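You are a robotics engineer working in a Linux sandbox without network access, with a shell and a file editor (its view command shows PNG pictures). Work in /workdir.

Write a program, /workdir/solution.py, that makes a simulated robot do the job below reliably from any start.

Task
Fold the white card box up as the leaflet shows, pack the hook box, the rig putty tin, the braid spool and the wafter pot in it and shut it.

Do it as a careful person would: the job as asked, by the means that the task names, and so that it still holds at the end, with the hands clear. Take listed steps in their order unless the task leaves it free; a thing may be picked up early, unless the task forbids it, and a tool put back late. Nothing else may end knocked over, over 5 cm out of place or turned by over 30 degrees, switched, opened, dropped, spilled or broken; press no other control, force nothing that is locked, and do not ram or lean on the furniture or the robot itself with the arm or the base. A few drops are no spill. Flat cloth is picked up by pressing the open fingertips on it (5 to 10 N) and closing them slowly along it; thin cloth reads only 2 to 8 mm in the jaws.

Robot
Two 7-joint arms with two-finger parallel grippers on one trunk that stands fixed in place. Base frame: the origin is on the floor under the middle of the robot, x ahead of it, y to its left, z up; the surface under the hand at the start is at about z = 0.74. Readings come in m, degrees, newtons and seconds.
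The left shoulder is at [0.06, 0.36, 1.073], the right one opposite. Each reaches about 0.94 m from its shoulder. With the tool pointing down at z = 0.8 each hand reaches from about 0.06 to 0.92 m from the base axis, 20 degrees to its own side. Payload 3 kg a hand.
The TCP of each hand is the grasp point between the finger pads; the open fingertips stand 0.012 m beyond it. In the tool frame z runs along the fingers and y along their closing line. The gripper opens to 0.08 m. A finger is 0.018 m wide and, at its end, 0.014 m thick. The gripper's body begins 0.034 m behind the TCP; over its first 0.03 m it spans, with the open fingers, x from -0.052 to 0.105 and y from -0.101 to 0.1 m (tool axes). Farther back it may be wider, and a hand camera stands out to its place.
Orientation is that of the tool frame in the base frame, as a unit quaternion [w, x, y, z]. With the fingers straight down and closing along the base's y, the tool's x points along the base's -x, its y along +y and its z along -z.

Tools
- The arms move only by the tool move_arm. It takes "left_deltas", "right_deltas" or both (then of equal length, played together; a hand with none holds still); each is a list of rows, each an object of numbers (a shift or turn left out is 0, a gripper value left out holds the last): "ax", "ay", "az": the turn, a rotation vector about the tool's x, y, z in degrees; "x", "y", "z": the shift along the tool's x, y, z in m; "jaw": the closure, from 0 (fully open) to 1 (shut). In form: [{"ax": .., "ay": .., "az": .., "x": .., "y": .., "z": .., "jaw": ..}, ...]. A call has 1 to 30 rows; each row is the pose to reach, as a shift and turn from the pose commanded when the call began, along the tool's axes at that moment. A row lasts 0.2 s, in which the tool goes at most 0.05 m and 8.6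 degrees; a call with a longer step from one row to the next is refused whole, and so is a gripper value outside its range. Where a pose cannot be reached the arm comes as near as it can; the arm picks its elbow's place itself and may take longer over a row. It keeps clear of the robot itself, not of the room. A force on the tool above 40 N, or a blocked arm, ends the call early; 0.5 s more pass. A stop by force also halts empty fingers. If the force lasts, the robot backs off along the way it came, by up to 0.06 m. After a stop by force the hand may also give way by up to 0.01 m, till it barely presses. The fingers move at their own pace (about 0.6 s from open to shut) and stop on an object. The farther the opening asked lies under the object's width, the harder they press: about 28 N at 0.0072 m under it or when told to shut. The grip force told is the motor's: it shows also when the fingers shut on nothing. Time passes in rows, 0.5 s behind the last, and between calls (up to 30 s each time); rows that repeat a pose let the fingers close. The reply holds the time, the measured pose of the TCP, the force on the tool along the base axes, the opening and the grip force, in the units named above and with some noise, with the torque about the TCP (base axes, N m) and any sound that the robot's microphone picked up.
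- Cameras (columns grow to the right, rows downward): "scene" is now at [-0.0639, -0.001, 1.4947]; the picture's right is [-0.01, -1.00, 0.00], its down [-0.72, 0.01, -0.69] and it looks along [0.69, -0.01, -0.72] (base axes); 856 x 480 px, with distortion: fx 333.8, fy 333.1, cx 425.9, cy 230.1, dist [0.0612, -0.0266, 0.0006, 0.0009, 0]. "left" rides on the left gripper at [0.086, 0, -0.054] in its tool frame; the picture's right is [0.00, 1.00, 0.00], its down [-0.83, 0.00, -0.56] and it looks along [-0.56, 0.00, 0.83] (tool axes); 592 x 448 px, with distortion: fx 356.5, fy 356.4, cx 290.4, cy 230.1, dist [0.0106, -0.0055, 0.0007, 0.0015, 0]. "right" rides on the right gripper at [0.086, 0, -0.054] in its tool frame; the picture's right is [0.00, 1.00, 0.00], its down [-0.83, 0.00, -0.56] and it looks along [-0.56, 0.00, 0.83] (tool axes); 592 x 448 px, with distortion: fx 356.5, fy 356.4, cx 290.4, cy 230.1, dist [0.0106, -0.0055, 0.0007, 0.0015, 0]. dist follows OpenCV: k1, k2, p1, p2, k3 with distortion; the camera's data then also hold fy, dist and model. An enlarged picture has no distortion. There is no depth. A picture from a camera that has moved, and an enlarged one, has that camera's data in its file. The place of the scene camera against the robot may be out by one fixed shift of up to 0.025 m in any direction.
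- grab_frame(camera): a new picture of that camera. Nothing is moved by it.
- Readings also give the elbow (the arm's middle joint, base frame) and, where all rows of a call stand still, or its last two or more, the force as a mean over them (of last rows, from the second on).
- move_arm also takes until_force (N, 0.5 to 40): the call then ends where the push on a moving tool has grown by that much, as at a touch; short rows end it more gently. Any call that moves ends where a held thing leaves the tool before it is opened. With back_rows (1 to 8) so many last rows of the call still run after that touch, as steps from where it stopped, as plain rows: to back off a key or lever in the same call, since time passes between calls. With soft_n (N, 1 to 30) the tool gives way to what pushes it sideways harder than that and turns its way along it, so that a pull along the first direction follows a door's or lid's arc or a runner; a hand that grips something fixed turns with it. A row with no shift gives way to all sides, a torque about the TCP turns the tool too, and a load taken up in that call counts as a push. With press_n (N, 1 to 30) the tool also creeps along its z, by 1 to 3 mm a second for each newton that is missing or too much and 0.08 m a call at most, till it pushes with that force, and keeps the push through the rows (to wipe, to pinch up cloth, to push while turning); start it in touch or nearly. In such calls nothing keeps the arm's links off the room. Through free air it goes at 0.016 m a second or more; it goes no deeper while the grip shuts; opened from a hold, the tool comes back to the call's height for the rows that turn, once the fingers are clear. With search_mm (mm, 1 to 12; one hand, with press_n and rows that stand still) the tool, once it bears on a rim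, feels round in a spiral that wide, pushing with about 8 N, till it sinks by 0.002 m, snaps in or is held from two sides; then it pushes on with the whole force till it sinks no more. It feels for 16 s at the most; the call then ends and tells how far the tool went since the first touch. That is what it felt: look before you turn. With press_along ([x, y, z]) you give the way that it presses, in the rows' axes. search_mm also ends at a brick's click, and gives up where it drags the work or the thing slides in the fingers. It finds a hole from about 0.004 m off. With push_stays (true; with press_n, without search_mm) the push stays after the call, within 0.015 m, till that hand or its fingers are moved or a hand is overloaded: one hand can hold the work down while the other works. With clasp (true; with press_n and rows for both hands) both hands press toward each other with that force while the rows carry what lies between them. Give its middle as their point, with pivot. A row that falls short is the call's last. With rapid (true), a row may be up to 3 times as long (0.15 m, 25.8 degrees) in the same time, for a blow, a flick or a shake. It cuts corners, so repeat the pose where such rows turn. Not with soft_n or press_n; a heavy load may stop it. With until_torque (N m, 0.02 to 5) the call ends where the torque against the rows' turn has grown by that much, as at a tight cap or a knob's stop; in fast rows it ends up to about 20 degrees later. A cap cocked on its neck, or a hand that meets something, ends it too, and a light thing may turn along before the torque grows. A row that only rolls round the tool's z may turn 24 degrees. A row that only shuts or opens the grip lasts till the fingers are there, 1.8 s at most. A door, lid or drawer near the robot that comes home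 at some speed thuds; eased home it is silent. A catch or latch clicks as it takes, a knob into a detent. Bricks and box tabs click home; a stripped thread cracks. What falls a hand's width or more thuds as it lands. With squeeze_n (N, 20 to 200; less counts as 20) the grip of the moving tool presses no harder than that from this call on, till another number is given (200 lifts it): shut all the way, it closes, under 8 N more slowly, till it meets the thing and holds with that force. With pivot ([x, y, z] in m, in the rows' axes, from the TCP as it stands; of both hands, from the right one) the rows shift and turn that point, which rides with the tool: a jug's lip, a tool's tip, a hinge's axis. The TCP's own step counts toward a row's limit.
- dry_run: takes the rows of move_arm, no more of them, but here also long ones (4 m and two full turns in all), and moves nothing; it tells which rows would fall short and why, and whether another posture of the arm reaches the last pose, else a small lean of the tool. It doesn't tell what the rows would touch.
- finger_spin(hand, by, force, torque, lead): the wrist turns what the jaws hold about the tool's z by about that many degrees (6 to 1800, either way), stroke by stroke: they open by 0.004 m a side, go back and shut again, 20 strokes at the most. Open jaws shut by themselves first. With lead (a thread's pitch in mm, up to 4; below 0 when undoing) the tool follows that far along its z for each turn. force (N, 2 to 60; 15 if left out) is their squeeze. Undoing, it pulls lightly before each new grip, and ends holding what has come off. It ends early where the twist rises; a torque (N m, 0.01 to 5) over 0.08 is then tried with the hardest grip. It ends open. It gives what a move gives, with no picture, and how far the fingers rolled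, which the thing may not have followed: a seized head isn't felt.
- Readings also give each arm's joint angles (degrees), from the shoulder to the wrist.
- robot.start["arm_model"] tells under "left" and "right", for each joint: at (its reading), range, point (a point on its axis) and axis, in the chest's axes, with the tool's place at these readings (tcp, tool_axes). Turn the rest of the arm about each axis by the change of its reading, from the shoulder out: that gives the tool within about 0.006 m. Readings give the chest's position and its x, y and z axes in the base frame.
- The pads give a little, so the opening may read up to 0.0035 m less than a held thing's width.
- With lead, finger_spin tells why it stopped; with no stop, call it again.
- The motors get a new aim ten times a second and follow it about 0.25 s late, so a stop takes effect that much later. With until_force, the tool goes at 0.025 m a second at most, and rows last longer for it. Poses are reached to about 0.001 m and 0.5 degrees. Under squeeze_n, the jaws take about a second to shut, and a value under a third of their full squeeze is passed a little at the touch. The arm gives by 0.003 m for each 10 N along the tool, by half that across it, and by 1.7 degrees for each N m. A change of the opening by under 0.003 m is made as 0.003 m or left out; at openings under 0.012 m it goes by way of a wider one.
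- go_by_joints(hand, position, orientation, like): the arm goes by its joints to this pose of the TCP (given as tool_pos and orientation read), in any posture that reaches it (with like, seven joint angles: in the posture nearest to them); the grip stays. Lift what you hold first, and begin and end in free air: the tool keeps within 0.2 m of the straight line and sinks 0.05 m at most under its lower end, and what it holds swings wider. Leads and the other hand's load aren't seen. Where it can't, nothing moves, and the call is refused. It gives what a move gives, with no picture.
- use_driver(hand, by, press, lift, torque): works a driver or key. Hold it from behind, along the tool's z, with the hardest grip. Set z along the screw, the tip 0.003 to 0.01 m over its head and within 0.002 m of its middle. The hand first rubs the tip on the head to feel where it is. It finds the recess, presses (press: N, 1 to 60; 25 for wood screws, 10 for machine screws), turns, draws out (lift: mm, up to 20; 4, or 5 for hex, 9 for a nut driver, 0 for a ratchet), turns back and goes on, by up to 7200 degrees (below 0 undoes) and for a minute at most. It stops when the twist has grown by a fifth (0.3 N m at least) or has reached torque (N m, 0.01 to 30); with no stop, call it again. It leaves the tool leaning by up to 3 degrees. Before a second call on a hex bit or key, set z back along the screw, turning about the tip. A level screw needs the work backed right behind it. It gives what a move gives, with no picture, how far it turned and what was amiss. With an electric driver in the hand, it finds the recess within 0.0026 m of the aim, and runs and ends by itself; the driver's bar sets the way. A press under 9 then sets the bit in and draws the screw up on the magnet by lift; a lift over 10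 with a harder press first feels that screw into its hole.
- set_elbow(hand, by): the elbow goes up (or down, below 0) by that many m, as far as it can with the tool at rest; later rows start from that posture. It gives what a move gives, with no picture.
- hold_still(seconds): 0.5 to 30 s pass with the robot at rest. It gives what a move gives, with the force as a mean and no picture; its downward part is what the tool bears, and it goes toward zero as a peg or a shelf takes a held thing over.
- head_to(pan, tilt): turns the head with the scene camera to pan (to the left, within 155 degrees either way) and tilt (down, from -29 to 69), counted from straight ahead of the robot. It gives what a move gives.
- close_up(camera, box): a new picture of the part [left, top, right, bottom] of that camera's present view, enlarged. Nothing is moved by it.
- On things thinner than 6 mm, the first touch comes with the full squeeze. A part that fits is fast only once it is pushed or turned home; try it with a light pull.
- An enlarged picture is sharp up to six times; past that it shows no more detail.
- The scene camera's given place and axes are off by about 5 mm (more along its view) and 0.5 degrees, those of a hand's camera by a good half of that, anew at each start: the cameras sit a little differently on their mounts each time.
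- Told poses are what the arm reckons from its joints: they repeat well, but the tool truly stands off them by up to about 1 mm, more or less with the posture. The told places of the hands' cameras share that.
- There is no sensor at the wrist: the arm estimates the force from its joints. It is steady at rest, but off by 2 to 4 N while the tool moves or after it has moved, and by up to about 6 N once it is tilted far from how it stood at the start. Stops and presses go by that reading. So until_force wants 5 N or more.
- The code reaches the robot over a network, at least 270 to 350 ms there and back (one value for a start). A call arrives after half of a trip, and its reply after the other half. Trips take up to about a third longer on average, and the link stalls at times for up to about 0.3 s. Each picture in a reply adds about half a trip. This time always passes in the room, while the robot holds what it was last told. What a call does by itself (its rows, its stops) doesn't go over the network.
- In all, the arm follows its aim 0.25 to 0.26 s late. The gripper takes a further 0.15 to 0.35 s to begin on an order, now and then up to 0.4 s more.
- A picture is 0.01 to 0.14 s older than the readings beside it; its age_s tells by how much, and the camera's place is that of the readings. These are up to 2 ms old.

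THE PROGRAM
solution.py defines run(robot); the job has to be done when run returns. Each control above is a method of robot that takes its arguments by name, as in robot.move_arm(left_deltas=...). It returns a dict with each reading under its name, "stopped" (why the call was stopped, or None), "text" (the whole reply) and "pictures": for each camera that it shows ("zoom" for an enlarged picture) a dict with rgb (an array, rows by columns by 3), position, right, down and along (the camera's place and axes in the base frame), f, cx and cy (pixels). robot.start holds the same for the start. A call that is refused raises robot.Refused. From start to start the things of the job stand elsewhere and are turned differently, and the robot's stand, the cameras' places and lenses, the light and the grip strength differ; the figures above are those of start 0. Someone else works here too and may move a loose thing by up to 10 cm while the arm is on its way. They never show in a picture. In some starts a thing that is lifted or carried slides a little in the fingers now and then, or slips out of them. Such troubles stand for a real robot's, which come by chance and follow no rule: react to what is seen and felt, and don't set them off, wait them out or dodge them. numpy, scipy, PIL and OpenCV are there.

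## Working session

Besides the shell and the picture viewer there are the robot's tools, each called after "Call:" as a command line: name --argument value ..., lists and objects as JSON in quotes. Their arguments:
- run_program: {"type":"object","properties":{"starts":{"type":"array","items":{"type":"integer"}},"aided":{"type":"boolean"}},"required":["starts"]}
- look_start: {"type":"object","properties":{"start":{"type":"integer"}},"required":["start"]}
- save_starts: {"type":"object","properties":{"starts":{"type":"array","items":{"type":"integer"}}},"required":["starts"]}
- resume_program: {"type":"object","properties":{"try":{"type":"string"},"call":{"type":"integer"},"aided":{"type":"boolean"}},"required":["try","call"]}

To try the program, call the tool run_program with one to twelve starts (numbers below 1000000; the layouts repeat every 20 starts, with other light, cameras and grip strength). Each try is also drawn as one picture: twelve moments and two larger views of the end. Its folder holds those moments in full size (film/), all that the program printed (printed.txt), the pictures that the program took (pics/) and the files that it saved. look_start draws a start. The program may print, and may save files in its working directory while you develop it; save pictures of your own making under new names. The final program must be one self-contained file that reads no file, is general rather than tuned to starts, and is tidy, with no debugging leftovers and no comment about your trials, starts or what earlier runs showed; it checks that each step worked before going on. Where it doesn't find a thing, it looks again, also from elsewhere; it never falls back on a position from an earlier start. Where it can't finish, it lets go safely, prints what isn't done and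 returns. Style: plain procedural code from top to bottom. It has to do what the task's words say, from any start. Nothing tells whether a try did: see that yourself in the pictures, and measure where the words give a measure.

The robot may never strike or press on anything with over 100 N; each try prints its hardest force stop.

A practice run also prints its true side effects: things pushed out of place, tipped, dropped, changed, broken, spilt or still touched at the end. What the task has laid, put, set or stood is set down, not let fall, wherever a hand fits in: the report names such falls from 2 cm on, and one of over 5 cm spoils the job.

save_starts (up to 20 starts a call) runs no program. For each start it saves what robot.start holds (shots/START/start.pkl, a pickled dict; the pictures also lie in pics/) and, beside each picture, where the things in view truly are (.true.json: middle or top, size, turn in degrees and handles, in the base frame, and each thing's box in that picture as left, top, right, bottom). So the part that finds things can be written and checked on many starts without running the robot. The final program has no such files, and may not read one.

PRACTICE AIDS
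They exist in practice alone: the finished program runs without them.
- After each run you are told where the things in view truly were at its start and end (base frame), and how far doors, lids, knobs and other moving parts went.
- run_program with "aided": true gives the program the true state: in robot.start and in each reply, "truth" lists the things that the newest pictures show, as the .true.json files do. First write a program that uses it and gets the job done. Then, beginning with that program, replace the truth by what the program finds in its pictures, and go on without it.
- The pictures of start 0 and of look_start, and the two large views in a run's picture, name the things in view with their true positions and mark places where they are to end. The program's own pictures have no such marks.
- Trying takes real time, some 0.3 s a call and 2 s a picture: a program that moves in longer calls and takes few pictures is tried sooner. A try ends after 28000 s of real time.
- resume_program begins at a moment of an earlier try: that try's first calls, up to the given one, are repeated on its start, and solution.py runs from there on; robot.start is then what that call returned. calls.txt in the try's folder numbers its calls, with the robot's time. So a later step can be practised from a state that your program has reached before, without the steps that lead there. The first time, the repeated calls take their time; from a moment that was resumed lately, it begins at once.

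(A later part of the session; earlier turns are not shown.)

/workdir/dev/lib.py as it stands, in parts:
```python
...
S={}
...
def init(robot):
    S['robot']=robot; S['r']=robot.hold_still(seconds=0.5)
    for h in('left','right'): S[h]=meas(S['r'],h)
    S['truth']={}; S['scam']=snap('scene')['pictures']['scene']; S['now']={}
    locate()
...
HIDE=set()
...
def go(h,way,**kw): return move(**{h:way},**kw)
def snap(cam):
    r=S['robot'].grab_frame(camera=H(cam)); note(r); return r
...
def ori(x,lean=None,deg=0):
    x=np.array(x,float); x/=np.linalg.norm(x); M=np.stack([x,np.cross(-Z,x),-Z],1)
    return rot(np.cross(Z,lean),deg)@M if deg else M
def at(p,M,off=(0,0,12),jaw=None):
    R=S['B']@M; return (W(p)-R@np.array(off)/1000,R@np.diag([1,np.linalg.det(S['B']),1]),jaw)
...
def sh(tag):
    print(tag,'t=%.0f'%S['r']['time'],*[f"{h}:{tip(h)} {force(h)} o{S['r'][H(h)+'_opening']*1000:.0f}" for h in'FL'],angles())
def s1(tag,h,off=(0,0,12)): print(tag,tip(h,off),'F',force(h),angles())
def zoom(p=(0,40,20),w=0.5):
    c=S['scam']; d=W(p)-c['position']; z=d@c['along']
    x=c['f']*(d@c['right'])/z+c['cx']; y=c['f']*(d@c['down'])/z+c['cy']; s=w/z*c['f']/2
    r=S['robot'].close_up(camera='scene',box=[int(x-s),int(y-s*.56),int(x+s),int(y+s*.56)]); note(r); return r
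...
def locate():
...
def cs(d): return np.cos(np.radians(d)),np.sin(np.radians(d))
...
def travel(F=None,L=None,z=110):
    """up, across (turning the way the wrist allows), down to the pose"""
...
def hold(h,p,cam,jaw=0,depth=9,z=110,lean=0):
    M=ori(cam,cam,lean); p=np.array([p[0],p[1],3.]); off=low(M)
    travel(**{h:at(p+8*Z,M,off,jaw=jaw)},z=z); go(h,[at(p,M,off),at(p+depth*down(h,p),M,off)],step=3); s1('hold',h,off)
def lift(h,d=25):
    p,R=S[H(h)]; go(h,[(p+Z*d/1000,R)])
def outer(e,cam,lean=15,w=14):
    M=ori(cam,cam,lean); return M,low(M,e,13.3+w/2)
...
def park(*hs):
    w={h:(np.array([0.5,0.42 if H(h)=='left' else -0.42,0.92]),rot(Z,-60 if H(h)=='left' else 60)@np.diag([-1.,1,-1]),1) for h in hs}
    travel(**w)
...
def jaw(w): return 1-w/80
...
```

```bash
cd /workdir; ls; ls dev; ls runs | tail -8; cat dev/lib.py
```

```text
dev
pics
runs
shots
solution.py
start0
e1.py
e10.py
e11.py
e12.py
e13.py
e14.py
e15.py
e16.py
e17.py
e18.py
e19.py
e2.py
e3.py
e4.py
e5.py
e6.py
e7.py
e8.py
e9.py
lib.py
mk.sh
mont.py
ortho.py
031_start29
031_start3
031_start4
031_start43
032_start4
033_start0
034_start0
035_start0
import numpy as np, cv2
from scipy.spatial.transform import Rotation as Rot
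np.set_printoptions(precision=1,suppress=True,linewidth=160)
S={}
class Stop(Exception): pass
def run(robot):
    try: main(robot)
    except Stop: zoom(); sh('STOP')
U,V,Z=np.eye(3)
def q2R(q): return Rot.from_quat([q[1],q[2],q[3],q[0]]).as_matrix()
def rot(axis,deg):
    a=np.array(axis,float); return Rot.from_rotvec(a/np.linalg.norm(a)*np.radians(deg)).as_matrix()
def meas(r,h): return np.array(r[h+'_tool_pos']),q2R(r[h+'_orientation'])
def init(robot):
    S['robot']=robot; S['r']=robot.hold_still(seconds=0.5)
    for h in('left','right'): S[h]=meas(S['r'],h)
    S['truth']={}; S['scam']=snap('scene')['pictures']['scene']; S['now']={}
    locate()
def note(r):
    if 'truth' in r:
        S['now']={t['name'].replace('white card box ',''):t for t in r['truth']}; S['truth'].update(S['now'])
def short(n): return ''.join(w[0] for w in n.split()) if ' ' in n else n
HIDE=set()
def angles(): return " ".join(f"{short(n)}={t[chr(110)+chr(111)+chr(119)]:.0f}" for n,t in sorted(S["now"].items()) if "now" in t and abs(t["now"])>0.9 and short(n) not in HIDE)
def ang(n): return S['truth'][n]['now']
def dense(start,way,step=0.03,turn=7):
    out=[];p0,R0=start
    for w in way:
        p,R=np.array(w[0],float),w[1]; j=w[2] if len(w)>2 else None
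        rv=Rot.from_matrix(R0.T@R).as_rotvec()
        n=max(1,int(np.ceil(max(np.linalg.norm(p-p0)/step,np.degrees(np.linalg.norm(rv))/turn)-1e-6)))
        for k in range(1,n+1): out.append((p0+(p-p0)*k/n,R0@Rot.from_rotvec(rv*k/n).as_matrix(),j))
        p0,R0=p,R
    return out
def rows(h,seq):
    p0,R0=S[h]; out=[]
    for p,R,j in seq:
        d=R0.T@(p-p0); a=np.degrees(Rot.from_matrix(R0.T@R).as_rotvec())
        row=dict(x=float(d[0]),y=float(d[1]),z=float(d[2]),ax=float(a[0]),ay=float(a[1]),az=float(a[2]))
        if j is not None: row['jaw']=float(j)
        out.append(row)
    return out
def H(h): return S.get('hands',{}).get(h,h)
def move(F=None,L=None,step=30,turn=8,**kw):
    seqs={H(h):dense(S[H(h)],w,step/1000,turn) for h,w in(('F',F),('L',L)) if w}
    n=max(len(s) for s in seqs.values())
    for s in seqs.values(): s+= [s[-1]]*(n-len(s))
    for i in range(0,n,30):
        r=S['robot'].move_arm(**{h+'_deltas':rows(h,s[i:i+30]) for h,s in seqs.items()},**kw)
        S['r']=r; note(r)
        for h,s in seqs.items():
            S[h]=s[i:i+30][-1][:2]
            if r['stopped'] or np.linalg.norm(meas(r,h)[0]-S[h][0])>0.02:
                print('RESYNC',h,(meas(r,h)[0]-S[h][0])*1000,r['stopped'],[l[:250] for l in r['text'].split('\n') if 'reach' in l]); S[h]=meas(r,h); raise Stop
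        for l in r['text'].split('\n'):
            if not l.startswith(('time','left_','right_','left joints','right joints','chest','head','stops so far')): print('TEXT',l[:300])
        if r['stopped']: break
    return r
def go(h,way,**kw): return move(**{h:way},**kw)
def snap(cam):
    r=S['robot'].grab_frame(camera=H(cam)); note(r); return r
def W(p): return S['c']+S['B']@np.array(p,float)/1000
def inbox(p): return S['B'].T@(np.array(p)-S['c'])*1000
def ori(x,lean=None,deg=0):
    x=np.array(x,float); x/=np.linalg.norm(x); M=np.stack([x,np.cross(-Z,x),-Z],1)
    return rot(np.cross(Z,lean),deg)@M if deg else M
def at(p,M,off=(0,0,12),jaw=None):
    R=S['B']@M; return (W(p)-R@np.array(off)/1000,R@np.diag([1,np.linalg.det(S['B']),1]),jaw)
def tip(h,off=(0,0,12)):
    p,R=meas(S['r'],H(h)); return inbox(p+R@np.diag([1,np.linalg.det(S['B']),1])@np.array(off)/1000)
def force(h): return S['B'].T@np.array(S['r'][H(h)+'_wrist_force'])
def sh(tag):
    print(tag,'t=%.0f'%S['r']['time'],*[f"{h}:{tip(h)} {force(h)} o{S['r'][H(h)+'_opening']*1000:.0f}" for h in'FL'],angles())
def s1(tag,h,off=(0,0,12)): print(tag,tip(h,off),'F',force(h),angles())
def zoom(p=(0,40,20),w=0.5):
    c=S['scam']; d=W(p)-c['position']; z=d@c['along']
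    x=c['f']*(d@c['right'])/z+c['cx']; y=c['f']*(d@c['down'])/z+c['cy']; s=w/z*c['f']/2
    r=S['robot'].close_up(camera='scene',box=[int(x-s),int(y-s*.56),int(x+s),int(y+s*.56)]); note(r); return r
def setframe(c,v):
    v=np.array([v[0],v[1],0]); v/=np.linalg.norm(v); u=np.cross(v,Z); u*=-np.sign(u[0])
    S['c']=np.array([c[0],c[1],0.74]); S['B']=np.stack([u,v,Z],1)
    S['hands']=dict(F='left',L='right') if v[1]<0 else dict(F='right',L='left')
def locate():
    T=S['now'] or S['truth']; b=S['truth']['white card box']; a=np.radians(b['yaw'])
    P=[(0,0)]; Q=[b['centre'][:2]]
    for n,p in(('left side',(-96.5,0)),('right side',(96.5,0)),('front wall',(0,-91.5)),('back wall',(0,91.5))):
        if n in T: P.append(p); Q.append(T[n]['pivot'][:2])
    if 'back wall' in T and T['back wall']['now']<2:
        for n,p in(('lid',(0,144.6)),('lid flap',(0,317.5))):
            if n in T: P.append(p); Q.append(T[n]['pivot'][:2])
    P=np.array(P)/1000; Q=np.array(Q); p=P-P.mean(0); q=Q-Q.mean(0)
    a=np.arctan2((p[:,0]*q[:,1]-p[:,1]*q[:,0]).sum()+0.004*np.sin(a),(p*q).sum()+0.004*np.cos(a))
    R=rot(Z,np.degrees(a))[:2,:2]; c=Q.mean(0)-R@P.mean(0)
    if 'c' in S: print('moved',inbox([*c,0.74])[:2],'yaw %.1f'%np.degrees(np.arcsin(S['B'][:2,0]@R[:,1])))
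    setframe(c,R[:,1])
def cs(d): return np.cos(np.radians(d)),np.sin(np.radians(d))
def yaw_of(R): return np.degrees(np.arctan2(-R[1,0],-R[0,0]))
def travel(F=None,L=None,z=110):
    """up, across (turning the way the wrist allows), down to the pose"""
    ways={}
    for h,w in(('F',F),('L',L)):
        if not w: continue
        p0,R0=S[H(h)]; p1,R1=w[:2]; lo=-270 if H(h)=='left' else -90
        y0,y1=[(yaw_of(R)-lo-(30 if lo==-270 else -30))%360 for R in(R0,R1)]
        top=0.752+z/1000; a=np.array([*p0[:2],max(p0[2],top)]); b=np.array([*p1[:2],max(p1[2],top)])
        mid=rot(Z,yaw_of(R0)+(y1-y0)/2)@np.diag([-1.,1,-1])
        ways[h]=[[(a,R0)],[((a+b)/2,mid,w[2]),(b,R1,w[2])] if abs(y1-y0)>100 else [(b,R1,w[2])],[w]]
    for k in range(3): move(**{h:w[k] for h,w in ways.items()},step=40 if k<2 else 10)
def drag(x,y):
    M=ori(U); pf,pl=np.array([0,-40,0]),np.array([0,240,0])
    travel(F=at(pf+10*Z,M,jaw=1),L=at(pl+10*Z,M,jaw=1))
    move(F=[at(pf-1*Z,M)],L=[at(pl-1*Z,M)],step=4)
    c0,v0=S['c'].copy(),S['B'][:,1].copy(); c1=np.array([x,y*-np.sign(v0[1]),0.74]); v1=V*np.sign(v0[1])
    f,l=[],[]
    for t in np.linspace(0,1,21)[1:]:
        setframe(c0+(c1-c0)*t,v0+(v1-v0)*t); f.append(at(pf-1*Z,M)); l.append(at(pl-1*Z,M))
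    move(F=f,L=l); move(F=[at(pf+30*Z,M)],L=[at(pl+30*Z,M)])
def low(M,e=None,half=13.3):
    """the lowest corner of the fingertips, on the face that looks against e"""
    x=-8.6*np.sign(M[2,0]) if abs(M[2,0])>0.01 else 0
    return np.array([x,0 if e is None else -half*np.sign(M[:,1]@e),12])
def down(h,p):
    d=inbox([0.06,0.36 if H(h)=='left' else -0.36,0.74])-p; d[2]=0
    return 0.4*d/np.linalg.norm(d)-Z
def hold(h,p,cam,jaw=0,depth=9,z=110,lean=0):
    M=ori(cam,cam,lean); p=np.array([p[0],p[1],3.]); off=low(M)
    travel(**{h:at(p+8*Z,M,off,jaw=jaw)},z=z); go(h,[at(p,M,off),at(p+depth*down(h,p),M,off)],step=3); s1('hold',h,off)
def lift(h,d=25):
    p,R=S[H(h)]; go(h,[(p+Z*d/1000,R)])
def outer(e,cam,lean=15,w=14):
    M=ori(cam,cam,lean); return M,low(M,e,13.3+w/2)
def bite(h,hp,e,L,cam,a,b,pre=8,lean=15,dth=6):
    M,off=outer(e,cam,lean); hp=np.array([hp[0],hp[1],0.]); zb=-0.5 if a==0 else 1.5; c0,s0=cs(a)
    if a==0:
        way=[at(hp+e*(L+5)+z*Z,M,off) for z in(3,1.8,0.9,0.2,zb)]
        way+=[at(hp+e*(L-d)+zb*Z,M,off) for d in np.arange(-3.7,pre,1.3)]
    else: way=[at(hp+e*(L*c0-d)+zb*Z,M,off) for d in(-8,-4,0,pre/2)]
    way+=[at(hp+e*(L*c0-pre)+zb*Z,M,off)]
    for th in np.linspace(a,b,int(round((b-a)/dth))+1)[1:]:
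        c,s=cs(th); way.append(at(hp+e*(L*c-pre+th*0.05)+(L*(s-s0)+zb)*Z,M,off))
    way+=[at(hp+e*(L*c)+(L*(s-s0)-5)*Z,M,off),at(hp+e*(L+8)+4*Z,M,off)]
    go(h,way,step=12); s1(' bite',h,off)
def crack(h,hp,e,L,cam,pre=7,lean=15,z=110):
    M,off=outer(e,cam,lean)
    travel(**{h:at(np.array([hp[0],hp[1],6])+e*(L+7),M,off,jaw(14))},z=z)
    bite(h,hp,e,L,cam,0,30,pre,lean); bite(h,hp,e,L,cam,6,54,pre,lean)
def bend_pt(hp,e,L,th):
    c,s=cs(th); r=L-8-5*min(th/45,1)
    return np.array([hp[0],hp[1],1.5])+e*(r*c+1.5*s)+Z*(r*s-1.5*c*(th>90))
def bend(h,hp,e,L,cam,a,b,lean=15):
    M,off=outer(e,cam,lean)
    go(h,[at(bend_pt(hp,e,L,th),M,off) for th in np.linspace(a,b,int(abs(b-a)/5)+2)],step=5); s1(' bend %.0f'%b,h,off)

def park(*hs):
    w={h:(np.array([0.5,0.42 if H(h)=='left' else -0.42,0.92]),rot(Z,-60 if H(h)=='left' else 60)@np.diag([-1.,1,-1]),1) for h in hs}
    travel(**w)
def name(su,what):
    """truth name of the part on the side su (+1 = toward the robot)"""
    return ('right ' if su*np.linalg.det(S['B'])*SIGN>0 else 'left ')+what
SIGN=1
def side(su,peak=167):
    e=U*su
    hold('L',(-35*su,70),-e,depth=9,lean=0 if su>0 else -8)
    crack('F',(96.5*su,-10),e,53,-V)
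    M,off=outer(e,-V); hp=(92.5*su,-75)
    go('F',[at((160*su,-75,4),M,off)])
    bend('F',hp,e,53,-V,0,peak-7); wait(6); bend('F',hp,e,53,-V,peak-7,50)
def wait(t): S['r']=S['robot'].hold_still(seconds=t); note(S['r'])
def jaw(w): return 1-w/80
def ear(h,su,sv,peak=144,z=30,r=44):
    hp=np.array([su*97.5,sv*88.2,z])
    def pt(th,j=None,du=0):
        c,s=cs(th); d=V*sv*c-U*su*s
        return at(hp+d*r+U*su*du,ori(d),jaw=j)
    travel(**{h:pt(0,jaw(40),4)},z=80)
    go(h,[pt(0,1,2),pt(0,1),pt(0,1),pt(0,1),pt(0,1)]); s1('pinch',h)
    go(h,[pt(t) for t in np.linspace(0,peak,20)[1:]]); wait(5); s1('ear',h)
    go(h,[pt(t) for t in np.linspace(peak,peak*0.6,9)[1:]]+[pt(peak*0.6,jaw(30))]*4); lift(h,45); s1(' rel',h)

ROLL=((-106,20),(-98.5,38.6),(-88,55.6),(-74.4,70.5),(-58.6,82),(-41,90),(-22,94),(-3,94),(20,89),(36,78),(46,62),(51,50),(52,40),(50,30),(48,22))
def front_up():
    hold('L',(0,35),V,depth=8,lean=15)
    e=-V; hp=np.array([0,-91.5,0]); L=112; M,off=outer(e,U,0); pre=8
    travel(F=at(hp+e*(L+7)+6*Z,M,off,jaw(14))); zoom((0,-180,0),0.25); locate()
    go('F',[at(hp+e*(L+5)-0.5*Z,M,off),at(hp+e*(L-pre)-0.5*Z,M,off)],step=1.3); s1('in','F',off)
    go('F',[at(hp+e*(L*cs(th)[0]-pre)+(L*cs(th)[1]-0.5)*Z,M,off) for th in range(3,46,3)],step=7); s1('top','F',off)
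    wait(3)
    go('F',[at(hp+e*90+55*Z,M,off),at(hp+e*120+20*Z,M,off)],step=8); s1('rel','F',off)
    go('F',[at((0,-91.5+v,z),M,off) for v,z in ROLL[:8]],step=6); wait(5); s1('up','F',off)
    go('F',[at((0,-91.5+v,z),M,off) for v,z in ROLL[7:2:-1]+((-110,70),)],step=12); s1('rel','F',off)
```

```bash
cd /workdir; cat dev/e18.py; echo ------; cat dev/e19.py; cat dev/mk.sh; cat dev/ortho.py; cat dev/mont.py
```

```text
def main(robot):
    init(robot)
    drag(0.46,-0.01); park('F','L'); zoom(); locate()
    for su in(1,-1): side(su); park('F','L'); zoom(); locate()
    hold('L',(0,200),V,depth=8)
    for su in(1,-1): ear('F',su,-1)
    park('F','L'); zoom(); locate()
    hold('F',(0,-150),-V,depth=8)
    for su in(1,-1): ear('L',su,1)
    park('F','L'); zoom(); locate(); sh('back ears'); HIDE.update(('lbe','rbe'))
    front_up(); park('F','L'); zoom(); locate(); sh('front')
------

def main(robot):
    init(robot); zoom(); locate(); HIDE.update(('lbe','rbe'))
    hold('L',(0,200),V,depth=8)
    e=-V; w=52; M,off=outer(e,U,0,w); u=0
    def P(v,z,j=None): return at((u,-91.5+v,z),M,off,j)
    travel(F=P(-95,70,jaw(w)),z=120)
    for v,z in ROLL[3:]:
        go('F',[P(v,z)],step=5); s1((v,z),'F',off)
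        if (v,z) in((46,62),(48,22)): zoom((0,-80,40),0.3); snap('F')
    for k in (46,40,34,28,22,16,12,8,0):
        c=3.45+(8.7-3.45)*max(k-10,0)/42
        go('F',[at((u,-91.5+c,22),M,jaw=jaw(k))]*3); sh(k)
    zoom((0,-80,40),0.3); snap('F')
    go('F',[at((u,-88,22),M,jaw=jaw(30))]*4); sh('open'); lift('F',60); park('F','L'); zoom((0,-40,40),0.35); sh(''); locate()
#!/bin/bash
cd /workdir/dev; cat "$@" > ../solution.py; python3 -c "import ast;ast.parse(open('/workdir/solution.py').read())"
import json,cv2,numpy as np
def load(f):
    c=json.load(open(f[:-4]+'.json')); c['rgb']=cv2.imread(f)[:,:,::-1]; return c
def proj(c,P):
    d=P-np.array(c['position']); z=d@np.array(c['along']); x=d@np.array(c['right'])/z; y=d@np.array(c['down'])/z
    if 'dist' in c:
        k1,k2,p1,p2,k3=c['dist']; r2=x*x+y*y; g=1+k1*r2+k2*r2*r2+k3*r2**3
        x,y=x*g+2*p1*x*y+p2*(r2+2*x*x),y*g+p1*(r2+2*y*y)+2*p2*x*y
    return np.stack([c['f']*x+c['cx'],c.get('fy',c['f'])*y+c['cy']],-1)
import sys
from PIL import Image, ImageDraw
# usage: mont.py out cols width files...
out,cols,w=sys.argv[1],int(sys.argv[2]),int(sys.argv[3]); fs=sys.argv[4:]
ims=[Image.open(f).convert('RGB') for f in fs]
ims=[im.resize((w,int(im.height*w/im.width)),Image.LANCZOS) for im in ims]
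h=max(i.height for i in ims); n=(len(ims)+cols-1)//cols
W=Image.new('RGB',(w*cols,h*n))
for i,im in enumerate(ims):
    ImageDraw.Draw(im).text((3,3),fs[i].split('/')[-1][:-4],fill=(255,255,0))
    W.paste(im,((i%cols)*w,(i//cols)*h))
W.save(out)
```

```bash
cd /workdir; ls runs/035_start0 runs/035_start0/pics | tail -40; cat runs/035_start0/printed.txt | tail -30; ls start0/pics
```

```text
runs/035_start0:
calls.txt
film
film.png
pics
printed.txt
solution.py

runs/035_start0/pics:
151_zoom.json
151_zoom.png
153_scene.json
153_scene.png
154_zoom.json
154_zoom.png
171_zoom.json
171_zoom.png
172_left.json
172_left.png
176_zoom.json
176_zoom.png
moved [0. 0.] yaw -0.0
hold [  0.1 200.3   3.2] F [-3.6  1.2 18.5] ls=84 rfe=84 rs=85
(-74.4, 70.5) [  -0.3 -166.2   72.4] F [-0.3 -2.2  0.7] fw=48 iw=1 wt=1
(-58.6, 82) [   0.2 -149.5   82.7] F [ 0.2 -0.1 -0.1] fw=58 iw=2 lfe=84 wt=2
(-41, 90) [   0.2 -132.3   91.1] F [ 1.6 -1.4  1. ] fw=68 iw=2 lfe=86 rfe=86 wt=2
(-22, 94) [   0.  -113.6   95.4] F [0.2 0.3 2.4] fw=77 iw=3 lfe=87 rfe=88 wt=4
(-3, 94) [ -0.2 -94.2  95.1] F [ 0.7 -1.1  0.5] fw=87 iw=3 lfe=89 rfe=89 wt=4
(20, 89) [ -0.4 -72.7  90.6] F [ 0.5 -4.2  2.7] fw=92 iw=12 lfe=104 rfe=106 wt=16
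(36, 78) [ -0.2 -55.8  79.8] F [-0.6 -3.3  1.7] bw=1 fw=92 iw=13 lfe=104 rfe=107 wt=45
(46, 62) [ -0.3 -47.1  65.2] F [-0.  -6.7  5.7] fw=92 iw=15 lfe=106 rfe=108 wt=62
(51, 50) [ -0.8 -42.7  58.2] F [  3.5 -11.1  18.7] fw=92 iw=34 lfe=105 rfe=107 wt=56
(52, 40) [ -1.4 -40.8  55.1] F [  6.2 -12.3  30.5] fw=92 iw=50 lfe=104 rfe=106 wt=48
RESYNC left [ 2.5 -1.6 20.6] stopped in row 3 (left hand): the force on the tool passed its limit at 44 N (the readings are from after the stop); the commanded pose is now the measured one []
STOP t=346 F:[ -2.6 -78.9  50.6] [-0.5 -0.4  2.1] o52 L:[ -0.4 200.3   3.3] [-2.1 -0.2  1.9] o80 fw=89 iw=52 lfe=93 rfe=92 wt=52
000_left.json
000_left.png
000_right.json
000_right.png
000_scene.json
000_scene.png
```

View /workdir/start0/pics/000_scene.png

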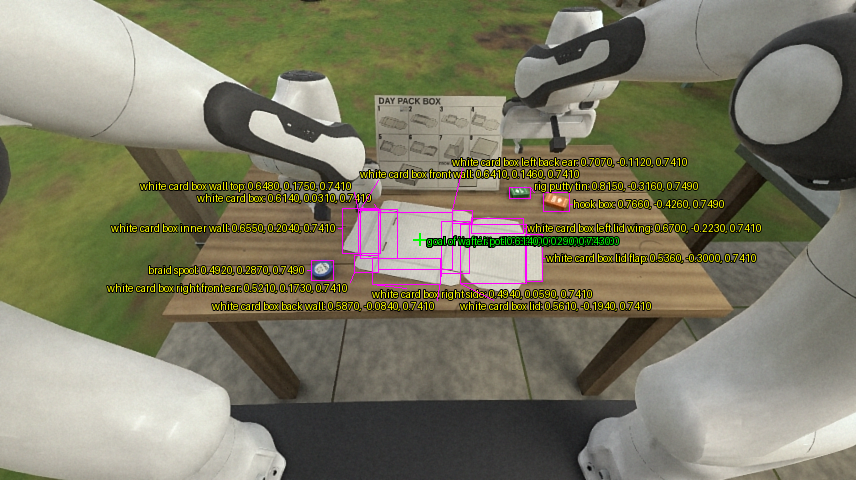

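```bash
cd /workdir; python3 dev/mont.py /tmp/m.png 2 700 runs/035_start0/pics/154_zoom.png runs/035_start0/pics/171_zoom.png runs/035_start0/pics/172_left.png runs/035_start0/pics/176_zoom.png; tail -32 runs/034_start0/calls.txt | cut -c1-150
```

```text
85 230.2 s move_arm
86 233.2 s move_arm
87 235.2 s move_arm
88 237.0 s move_arm
89 241.6 s move_arm
90 247.5 s hold_still
91 251.1 s move_arm
92 252.3 s move_arm
93 253.7 s move_arm
94 256.5 s move_arm
95 257.5 s move_arm
96 257.8 s close_up
97 259.0 s move_arm
98 261.8 s move_arm
99 264.6 s move_arm
100 266.6 s move_arm
101 267.7 s move_arm
102 270.1 s move_arm
103 273.1 s move_arm
104 273.4 s close_up
105 277.6 s move_arm
106 281.4 s move_arm
107 285.3 s hold_still
108 288.1 s move_arm
109 294.9 s move_arm
110 295.9 s move_arm
111 301.8 s hold_still
112 305.0 s move_arm
113 306.4 s move_arm
114 310.0 s move_arm
115 311.8 s move_arm
116 312.1 s close_up
```

View /tmp/m.png

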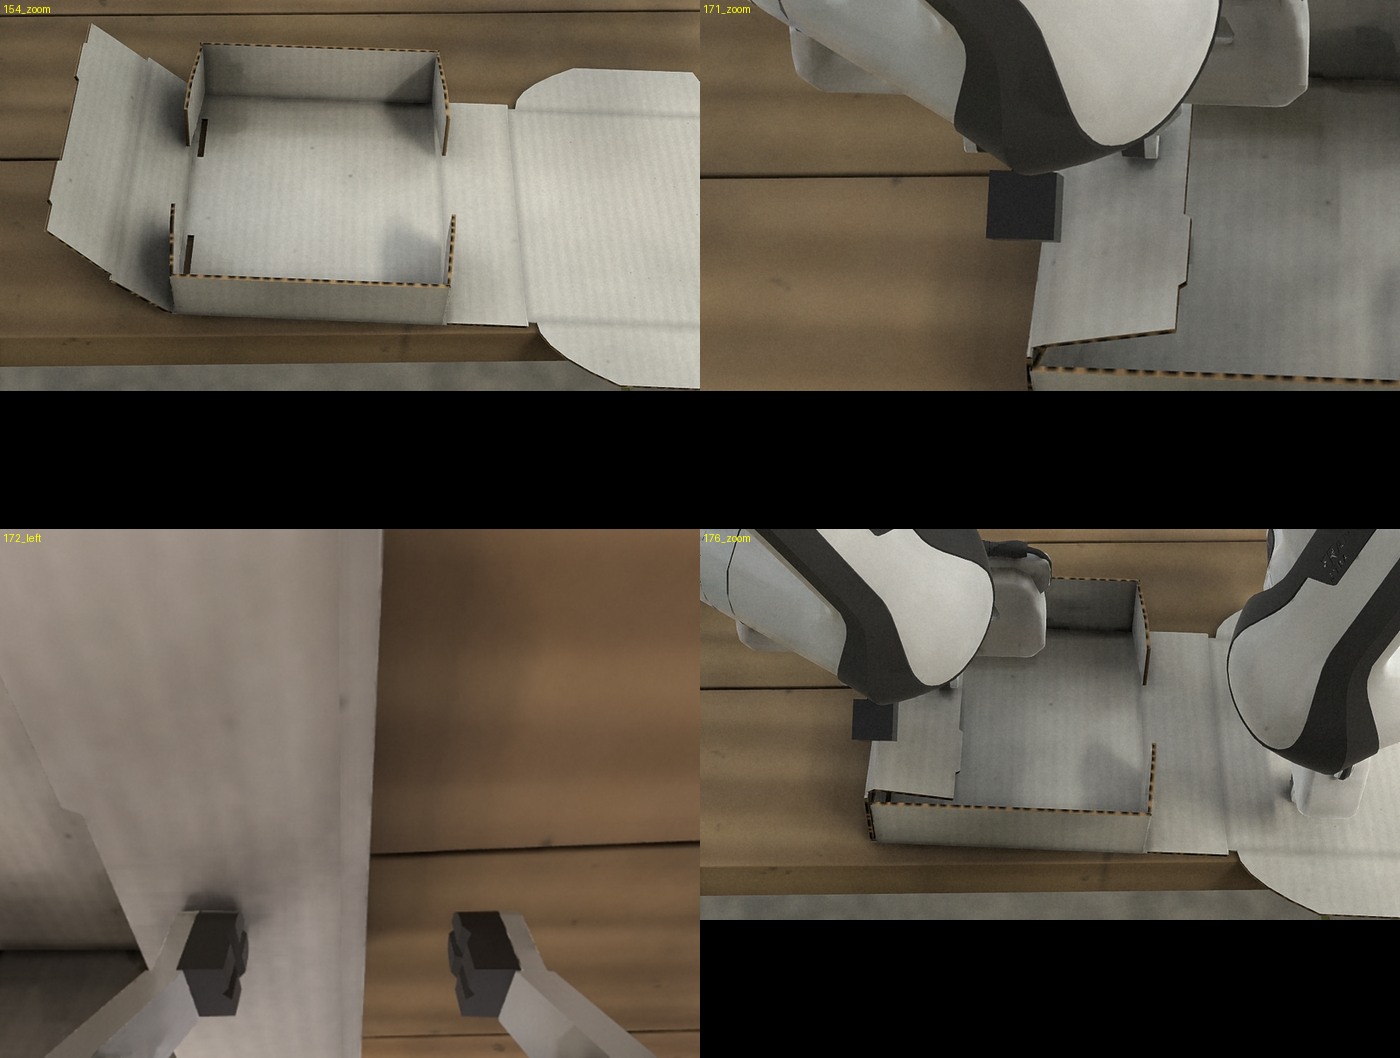

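```bash
cd /workdir; cat > dev/e20.py <<'EOF'

def main(robot):
    init(robot); zoom(); locate(); HIDE.update(('lbe','rbe'))
    hold('L',(0,200),V,depth=8)
    e=-V; w=52; M,off=outer(e,U,0,w); u=0
    def P(v,z,j=None): return at((u,-91.5+v,z),M,off,j)
    def p0(th): c,s=cs(th); return P(-101*c-1.5*s,1.5+101*s-1.5*c)
    def p1(f):
        c,s=cs(f); cv=np.interp(f,(25,65),(1.8,-3)); return P(cv+48*s-1.5*c,54.5+48*c+1.5*s)
    def p2(f):
        c,s=cs(f); return P(13.3+3.9+27.8*c+1.5*s+f/30,54.5-27.8*s+1.5*c)
    travel(F=P(-85,72,jaw(w)),z=120)
    go('F',[p0(t) for t in range(45,91,5)],step=8); s1('up','F',off)
    for f in range(10,91,10):
        go('F',[p1(f-5),p1(f)],step=5); s1(f,'F',off)
    for f in range(10,71,10):
        go('F',[p2(f-5),p2(f)],step=3); s1(90+f,'F',off)
    zoom((0,-80,40),0.3); snap('F')
    for k in (40,30,24,20,16,12,8,0):
        c=16.8-k/2 if k>=30 else 3.45
        go('F',[at((u,-91.5+c,27),M,jaw=jaw(k))]*3); sh(k)
    zoom((0,-80,40),0.3); snap('F')
    go('F',[at((u,-88,27),M,jaw=jaw(30))]*4); sh('open'); lift('F',60); park('F','L'); zoom((0,-40,40),0.35); sh(''); locate()
EOF
dev/mk.sh lib.py e20.py
```

```text
(no output)
```

Call:
resume_program --try "034_start0" --call 116 --aided true

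```text
start 0: the program ran to its end; ended at 364 s after 36 calls; force stops 0; side effects: dp box front is still touched; dp box inner is still touched; dp box lid is still touched; picture: runs/036_start0/film.png
truly, at the start (base frame, m): white card box middle [0.614, 0.031, 0.741], turned 167.0 degrees; hook box middle [0.766, -0.426, 0.749], turned 150.0 degrees; white card box inside top [0.614, 0.029, 0.743], turned 167.0 degrees; rig putty tin middle [0.815, -0.316, 0.749], turned 7.0 degrees; braid spool middle [0.492, 0.287, 0.749], turned -140.0 degrees; wafter pot middle [0.818, 0.241, 0.753], turned 23.0 degrees; white card box right front ear middle [0.521, 0.173, 0.741], turned to -0.0 degrees (shut 90.0, open 0.0); white card box right side middle [0.494, 0.059, 0.741], turned to 0.0 degrees (shut 90.0, open 0.0); white card box wall top middle [0.648, 0.175, 0.741], turned to -0.0 degrees (shut 90.0, open 0.0); white card box front wall middle [0.641, 0.146, 0.741], turned to -0.0 degrees (shut 90.0, open 0.0); white card box inner wall middle [0.655, 0.204, 0.741], turned to -0.0 degrees (shut 90.0, open 0.0); white card box left lid wing middle [0.67, -0.223, 0.741], turned to 0.0 degrees (shut 90.0, open 0.0); white card box lid middle [0.561, -0.194, 0.741], turned to 0.0 degrees (shut 90.0, open 0.0); white card box lid flap middle [0.536, -0.3, 0.741], turned to 0.0 degrees (shut 90.0, open 0.0); white card box left back ear middle [0.707, -0.112, 0.741], turned to 0.0 degrees (shut 90.0, open 0.0); white card box back wall middle [0.587, -0.084, 0.741], turned to -0.0 degrees (shut 90.0, open 0.0)
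truly, at the end (base frame, m): white card box middle [0.478, -0.009, 0.741], turned 177.0 degrees; white card box inside top [0.478, -0.011, 0.743], turned 177.0 degrees; rig putty tin middle [0.815, -0.316, 0.749], turned 7.0 degrees; braid spool middle [0.492, 0.287, 0.749], turned -140.0 degrees; white card box inner wall middle [0.483, 0.073, 0.772], turned to 114.1 degrees (shut 90.0, open 0.0); white card box front wall middle [0.484, 0.082, 0.768], turned to 89.9 degrees (shut 90.0, open 0.0); white card box wall top middle [0.483, 0.079, 0.796], turned to 59.0 degrees (shut 90.0, open 0.0); white card box lid middle [0.465, -0.24, 0.741], turned to 0.0 degrees (shut 90.0, open 0.0); white card box right front ear middle [0.415, 0.083, 0.769], turned to 89.6 degrees (shut 90.0, open 0.0); white card box back wall middle [0.471, -0.127, 0.741], turned to -0.0 degrees (shut 90.0, open 0.0); white card box left lid wing middle [0.577, -0.25, 0.742], turned to 0.1 degrees (shut 90.0, open 0.0); white card box right lid wing middle [0.352, -0.237, 0.742], turned to 0.1 degrees (shut 90.0, open 0.0); white card box left back ear middle [0.541, -0.104, 0.769], turned to 84.4 degrees (shut 90.0, open 0.0); white card box right back ear middle [0.405, -0.096, 0.769], turned to 84.0 degrees (shut 90.0, open 0.0); white card box left side middle [0.576, -0.015, 0.768], turned to 87.9 degrees (shut 90.0, open 0.0); white card box right side middle [0.381, -0.003, 0.768], turned to 87.9 degrees (shut 90.0, open 0.0)
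truly, parts that move: white card box right front ear turns from 90 (shut) to 0 (open) degrees: -0 at the start, -0 to 106.2 on the way, 89.6 at the end; white card box right side turns from 90 (shut) to 0 (open) degrees: 0 at the start, 0 to 87.9 on the way, 87.9 at the end; white card box wall top turns from 90 (shut) to 0 (open) degrees: -0 at the start, -0 to 64.4 on the way, 59 at the end; white card box front wall turns from 90 (shut) to 0 (open) degrees: -0 at the start, -0 to 91.9 on the way, 89.9 at the end; white card box inner wall turns from 90 (shut) to 0 (open) degrees: -0 at the start, -0 to 114.1 on the way, 114.1 at the end; white card box left lid wing turns from 90 (shut) to 0 (open) degrees: 0 at the start, 0 to 0.1 on the way, 0.1 at the end; white card box lid turns from 90 (shut) to 0 (open) degrees: 0 at the start, 0 to 0.6 on the way, 0 at the end; white card box lid flap turns from 90 (shut) to 0 (open) degrees: 0 at the start, 0 to 0 on the way, 0 at the end
moved [0. 0.] yaw -0.0
hold [ -0.2 200.3   3.2] F [-3.7  1.4 18.2] ls=84 rfe=84 rs=85
up [  0.3 -92.6 103.3] F [ 0.8 -0.8  0.4] bw=1 fw=87 iw=3 lfe=89 rfe=89 wt=4
10 [  0.3 -83.  103.7] F [ 1.4 -1.1  1. ] bw=2 fw=90 iw=5 lfe=90 rfe=90 wt=6
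20 [  0.4 -75.  101.4] F [ 0.5 -2.2  1.3] bw=2 fw=91 iw=10 lfe=92 rfe=92 wt=12
30 [  0.3 -67.9  98.6] F [ 0.4 -3.2  2.6] bw=2 fw=92 iw=13 lfe=102 rfe=104 wt=16
40 [  0.4 -62.6  94.1] F [ 1.4 -3.4  2.1] bw=1 fw=92 iw=13 lfe=104 rfe=106 wt=24
50 [  0.2 -57.8  88.2] F [ 1.3 -3.6  1.1] fw=92 iw=13 lfe=104 rfe=106 wt=34
60 [  0.5 -53.9  81.3] F [-0.2 -3.6  1.9] fw=92 iw=13 lfe=104 rfe=106 wt=43
70 [  0.2 -50.3  74.3] F [ 1.5 -4.6  2.5] fw=92 iw=13 lfe=104 rfe=106 wt=52
80 [  0.  -47.3  67.4] F [ 0.7 -3.4  4.1] fw=92 iw=14 lfe=104 rfe=106 wt=61
90 [  0.3 -46.4  60.6] F [ 2.7 -3.9  7.3] fw=92 iw=29 lfe=104 rfe=105 wt=57
100 [  0.3 -46.   58.6] F [ 5.7 -5.3 14.4] fw=92 iw=33 lfe=104 rfe=105 wt=56
110 [  0.2 -46.3  56.8] F [ 8.7 -7.9 22.7] fw=92 iw=41 lfe=103 rfe=104 wt=53
120 [  0.1 -47.3  54.6] F [10.1 -6.5 26.4] fw=91 iw=53 lfe=102 rfe=103 wt=48
130 [  0.1 -48.8  52. ] F [10.1 -5.1 26.5] fw=91 iw=67 lfe=100 rfe=101 wt=42
140 [  0.  -51.3  38.8] F [1.  2.1 6.8] fw=90 iw=73 lfe=93 rfe=93 wt=61
150 [ -0.2 -54.1  34.7] F [0.7 4.2 5.1] fw=88 iw=78 lfe=89 rfe=89 wt=64
160 [  0.1 -57.2  31.8] F [0.1 5.5 3.2] fw=88 iw=86 lfe=89 rfe=89 wt=64
40 t=355 F:[ -0.  -92.2  29.5] [0.6 3.2 2.1] o40 L:[ -0.1 200.3   3.1] [-3.1  1.3 18.2] o80 fw=88 iw=91 lfe=89 rfe=89 wt=64
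30 t=356 F:[  0.  -86.8  29.7] [0.3 3.3 1.9] o31 L:[ -0.1 200.3   3.1] [-3.3  1.2 18.1] o80 fw=88 iw=92 lfe=89 rfe=89 wt=62
24 t=358 F:[ -0.1 -85.7  29.1] [1.3 4.1 1.9] o24 L:[ -0.1 200.3   3.1] [-3.1  1.1 18.1] o80 fw=89 iw=96 lfe=89 rfe=89 wt=62
20 t=359 F:[  0.1 -85.3  28.8] [ 0.2  5.7 -0.1] o21 L:[ -0.1 200.2   3.1] [-3.2  1.  18.2] o80 fw=89 iw=98 lfe=89 ls=87 rfe=90 wt=61
16 t=361 F:[  0.1 -85.8  28.3] [0.  4.6 0.2] o17 L:[ -0.1 200.2   3.1] [-2.6  0.9 18.4] o80 fw=89 iw=103 lfe=90 rfe=90 wt=61
RESYNC left [-0.3  0.4  1.6] stopped in row 3 (left hand): the held thing left the tool; the commanded pose is now the measured one []
STOP t=363 F:[  0.3 -88.4  28.6] [0.8 1.4 0.8] o13 L:[  0.1 200.1   3.4] [-0.7 -0.   0.1] o80 fw=90 iw=112 lfe=90 rfe=90 wt=60
```

```bash
cd /workdir; ls runs/036_start0/pics; cat runs/036_start0/calls.txt | tail -38 | tr '\n' ';'; f=$(ls runs/036_start0/pics/*.png | tail -3); python3 dev/mont.py /tmp/m.png 3 600 $f
```

```text
152_zoom.json
152_zoom.png
154_scene.json
154_scene.png
155_zoom.json
155_zoom.png
182_zoom.json
182_zoom.png
183_left.json
183_left.png
190_zoom.json
190_zoom.png
115 311.8 s move_arm;116 312.1 s close_up;117 313.5 s hold_still;118 313.9 s grab_frame;119 314.3 s close_up;120 315.5 s move_arm;121 317.7 s move_arm;122 320.5 s move_arm;123 322.5 s move_arm;124 323.5 s move_arm;125 325.9 s move_arm;126 327.7 s move_arm;127 332.6 s move_arm;128 334.0 s move_arm;129 335.2 s move_arm;130 336.4 s move_arm;131 337.7 s move_arm;132 338.9 s move_arm;133 340.1 s move_arm;134 341.4 s move_arm;135 342.6 s move_arm;136 343.8 s move_arm;137 345.0 s move_arm;138 346.2 s move_arm;139 347.4 s move_arm;140 348.6 s move_arm;141 349.9 s move_arm;142 351.1 s move_arm;143 352.3 s move_arm;144 352.6 s close_up;145 353.1 s grab_frame;146 354.7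 s move_arm;147 356.1 s move_arm;148 357.5 s move_arm;149 359.2 s move_arm;150 361.0 s move_arm;151 363.2 s move_arm;152 363.5 s close_up;
```

View /tmp/m.png

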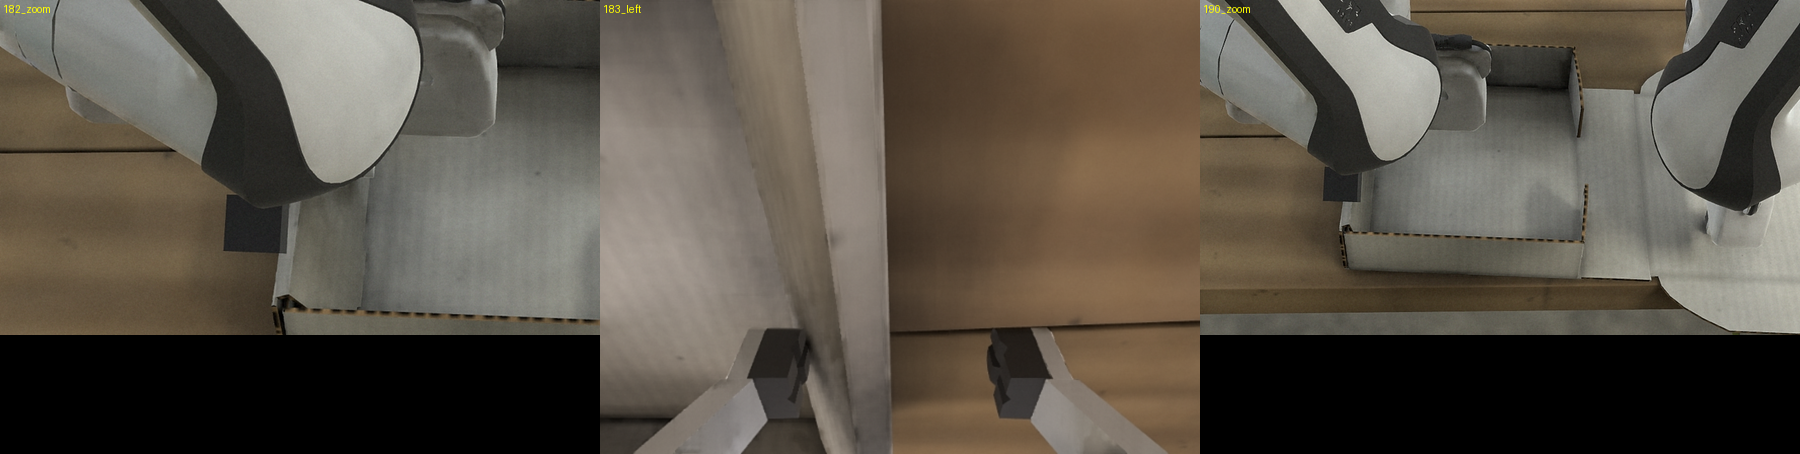

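```bash
cd /workdir; cat > dev/e21.py <<'EOF'

def main(robot):
    print(robot.start['text'][-600:])
    init(robot); zoom(); locate(); HIDE.update(('lbe','rbe'))
    M=ori(U); u=0
    for k in (12,8,0,0):
        try: go('F',[at((u,-88,27),M,jaw=jaw(k))]*3)
        except Stop: pass
        sh(k); print(S['r']['left_gripper_force'])
    zoom((0,-80,40),0.3); snap('F')
    go('F',[at((u,-88,27),M,jaw=jaw(30))]*4); sh('open'); lift('F',60); park('F','L'); zoom((0,-40,40),0.35); sh(''); locate()
EOF
dev/mk.sh lib.py e21.py
```

```text
(no output)
```

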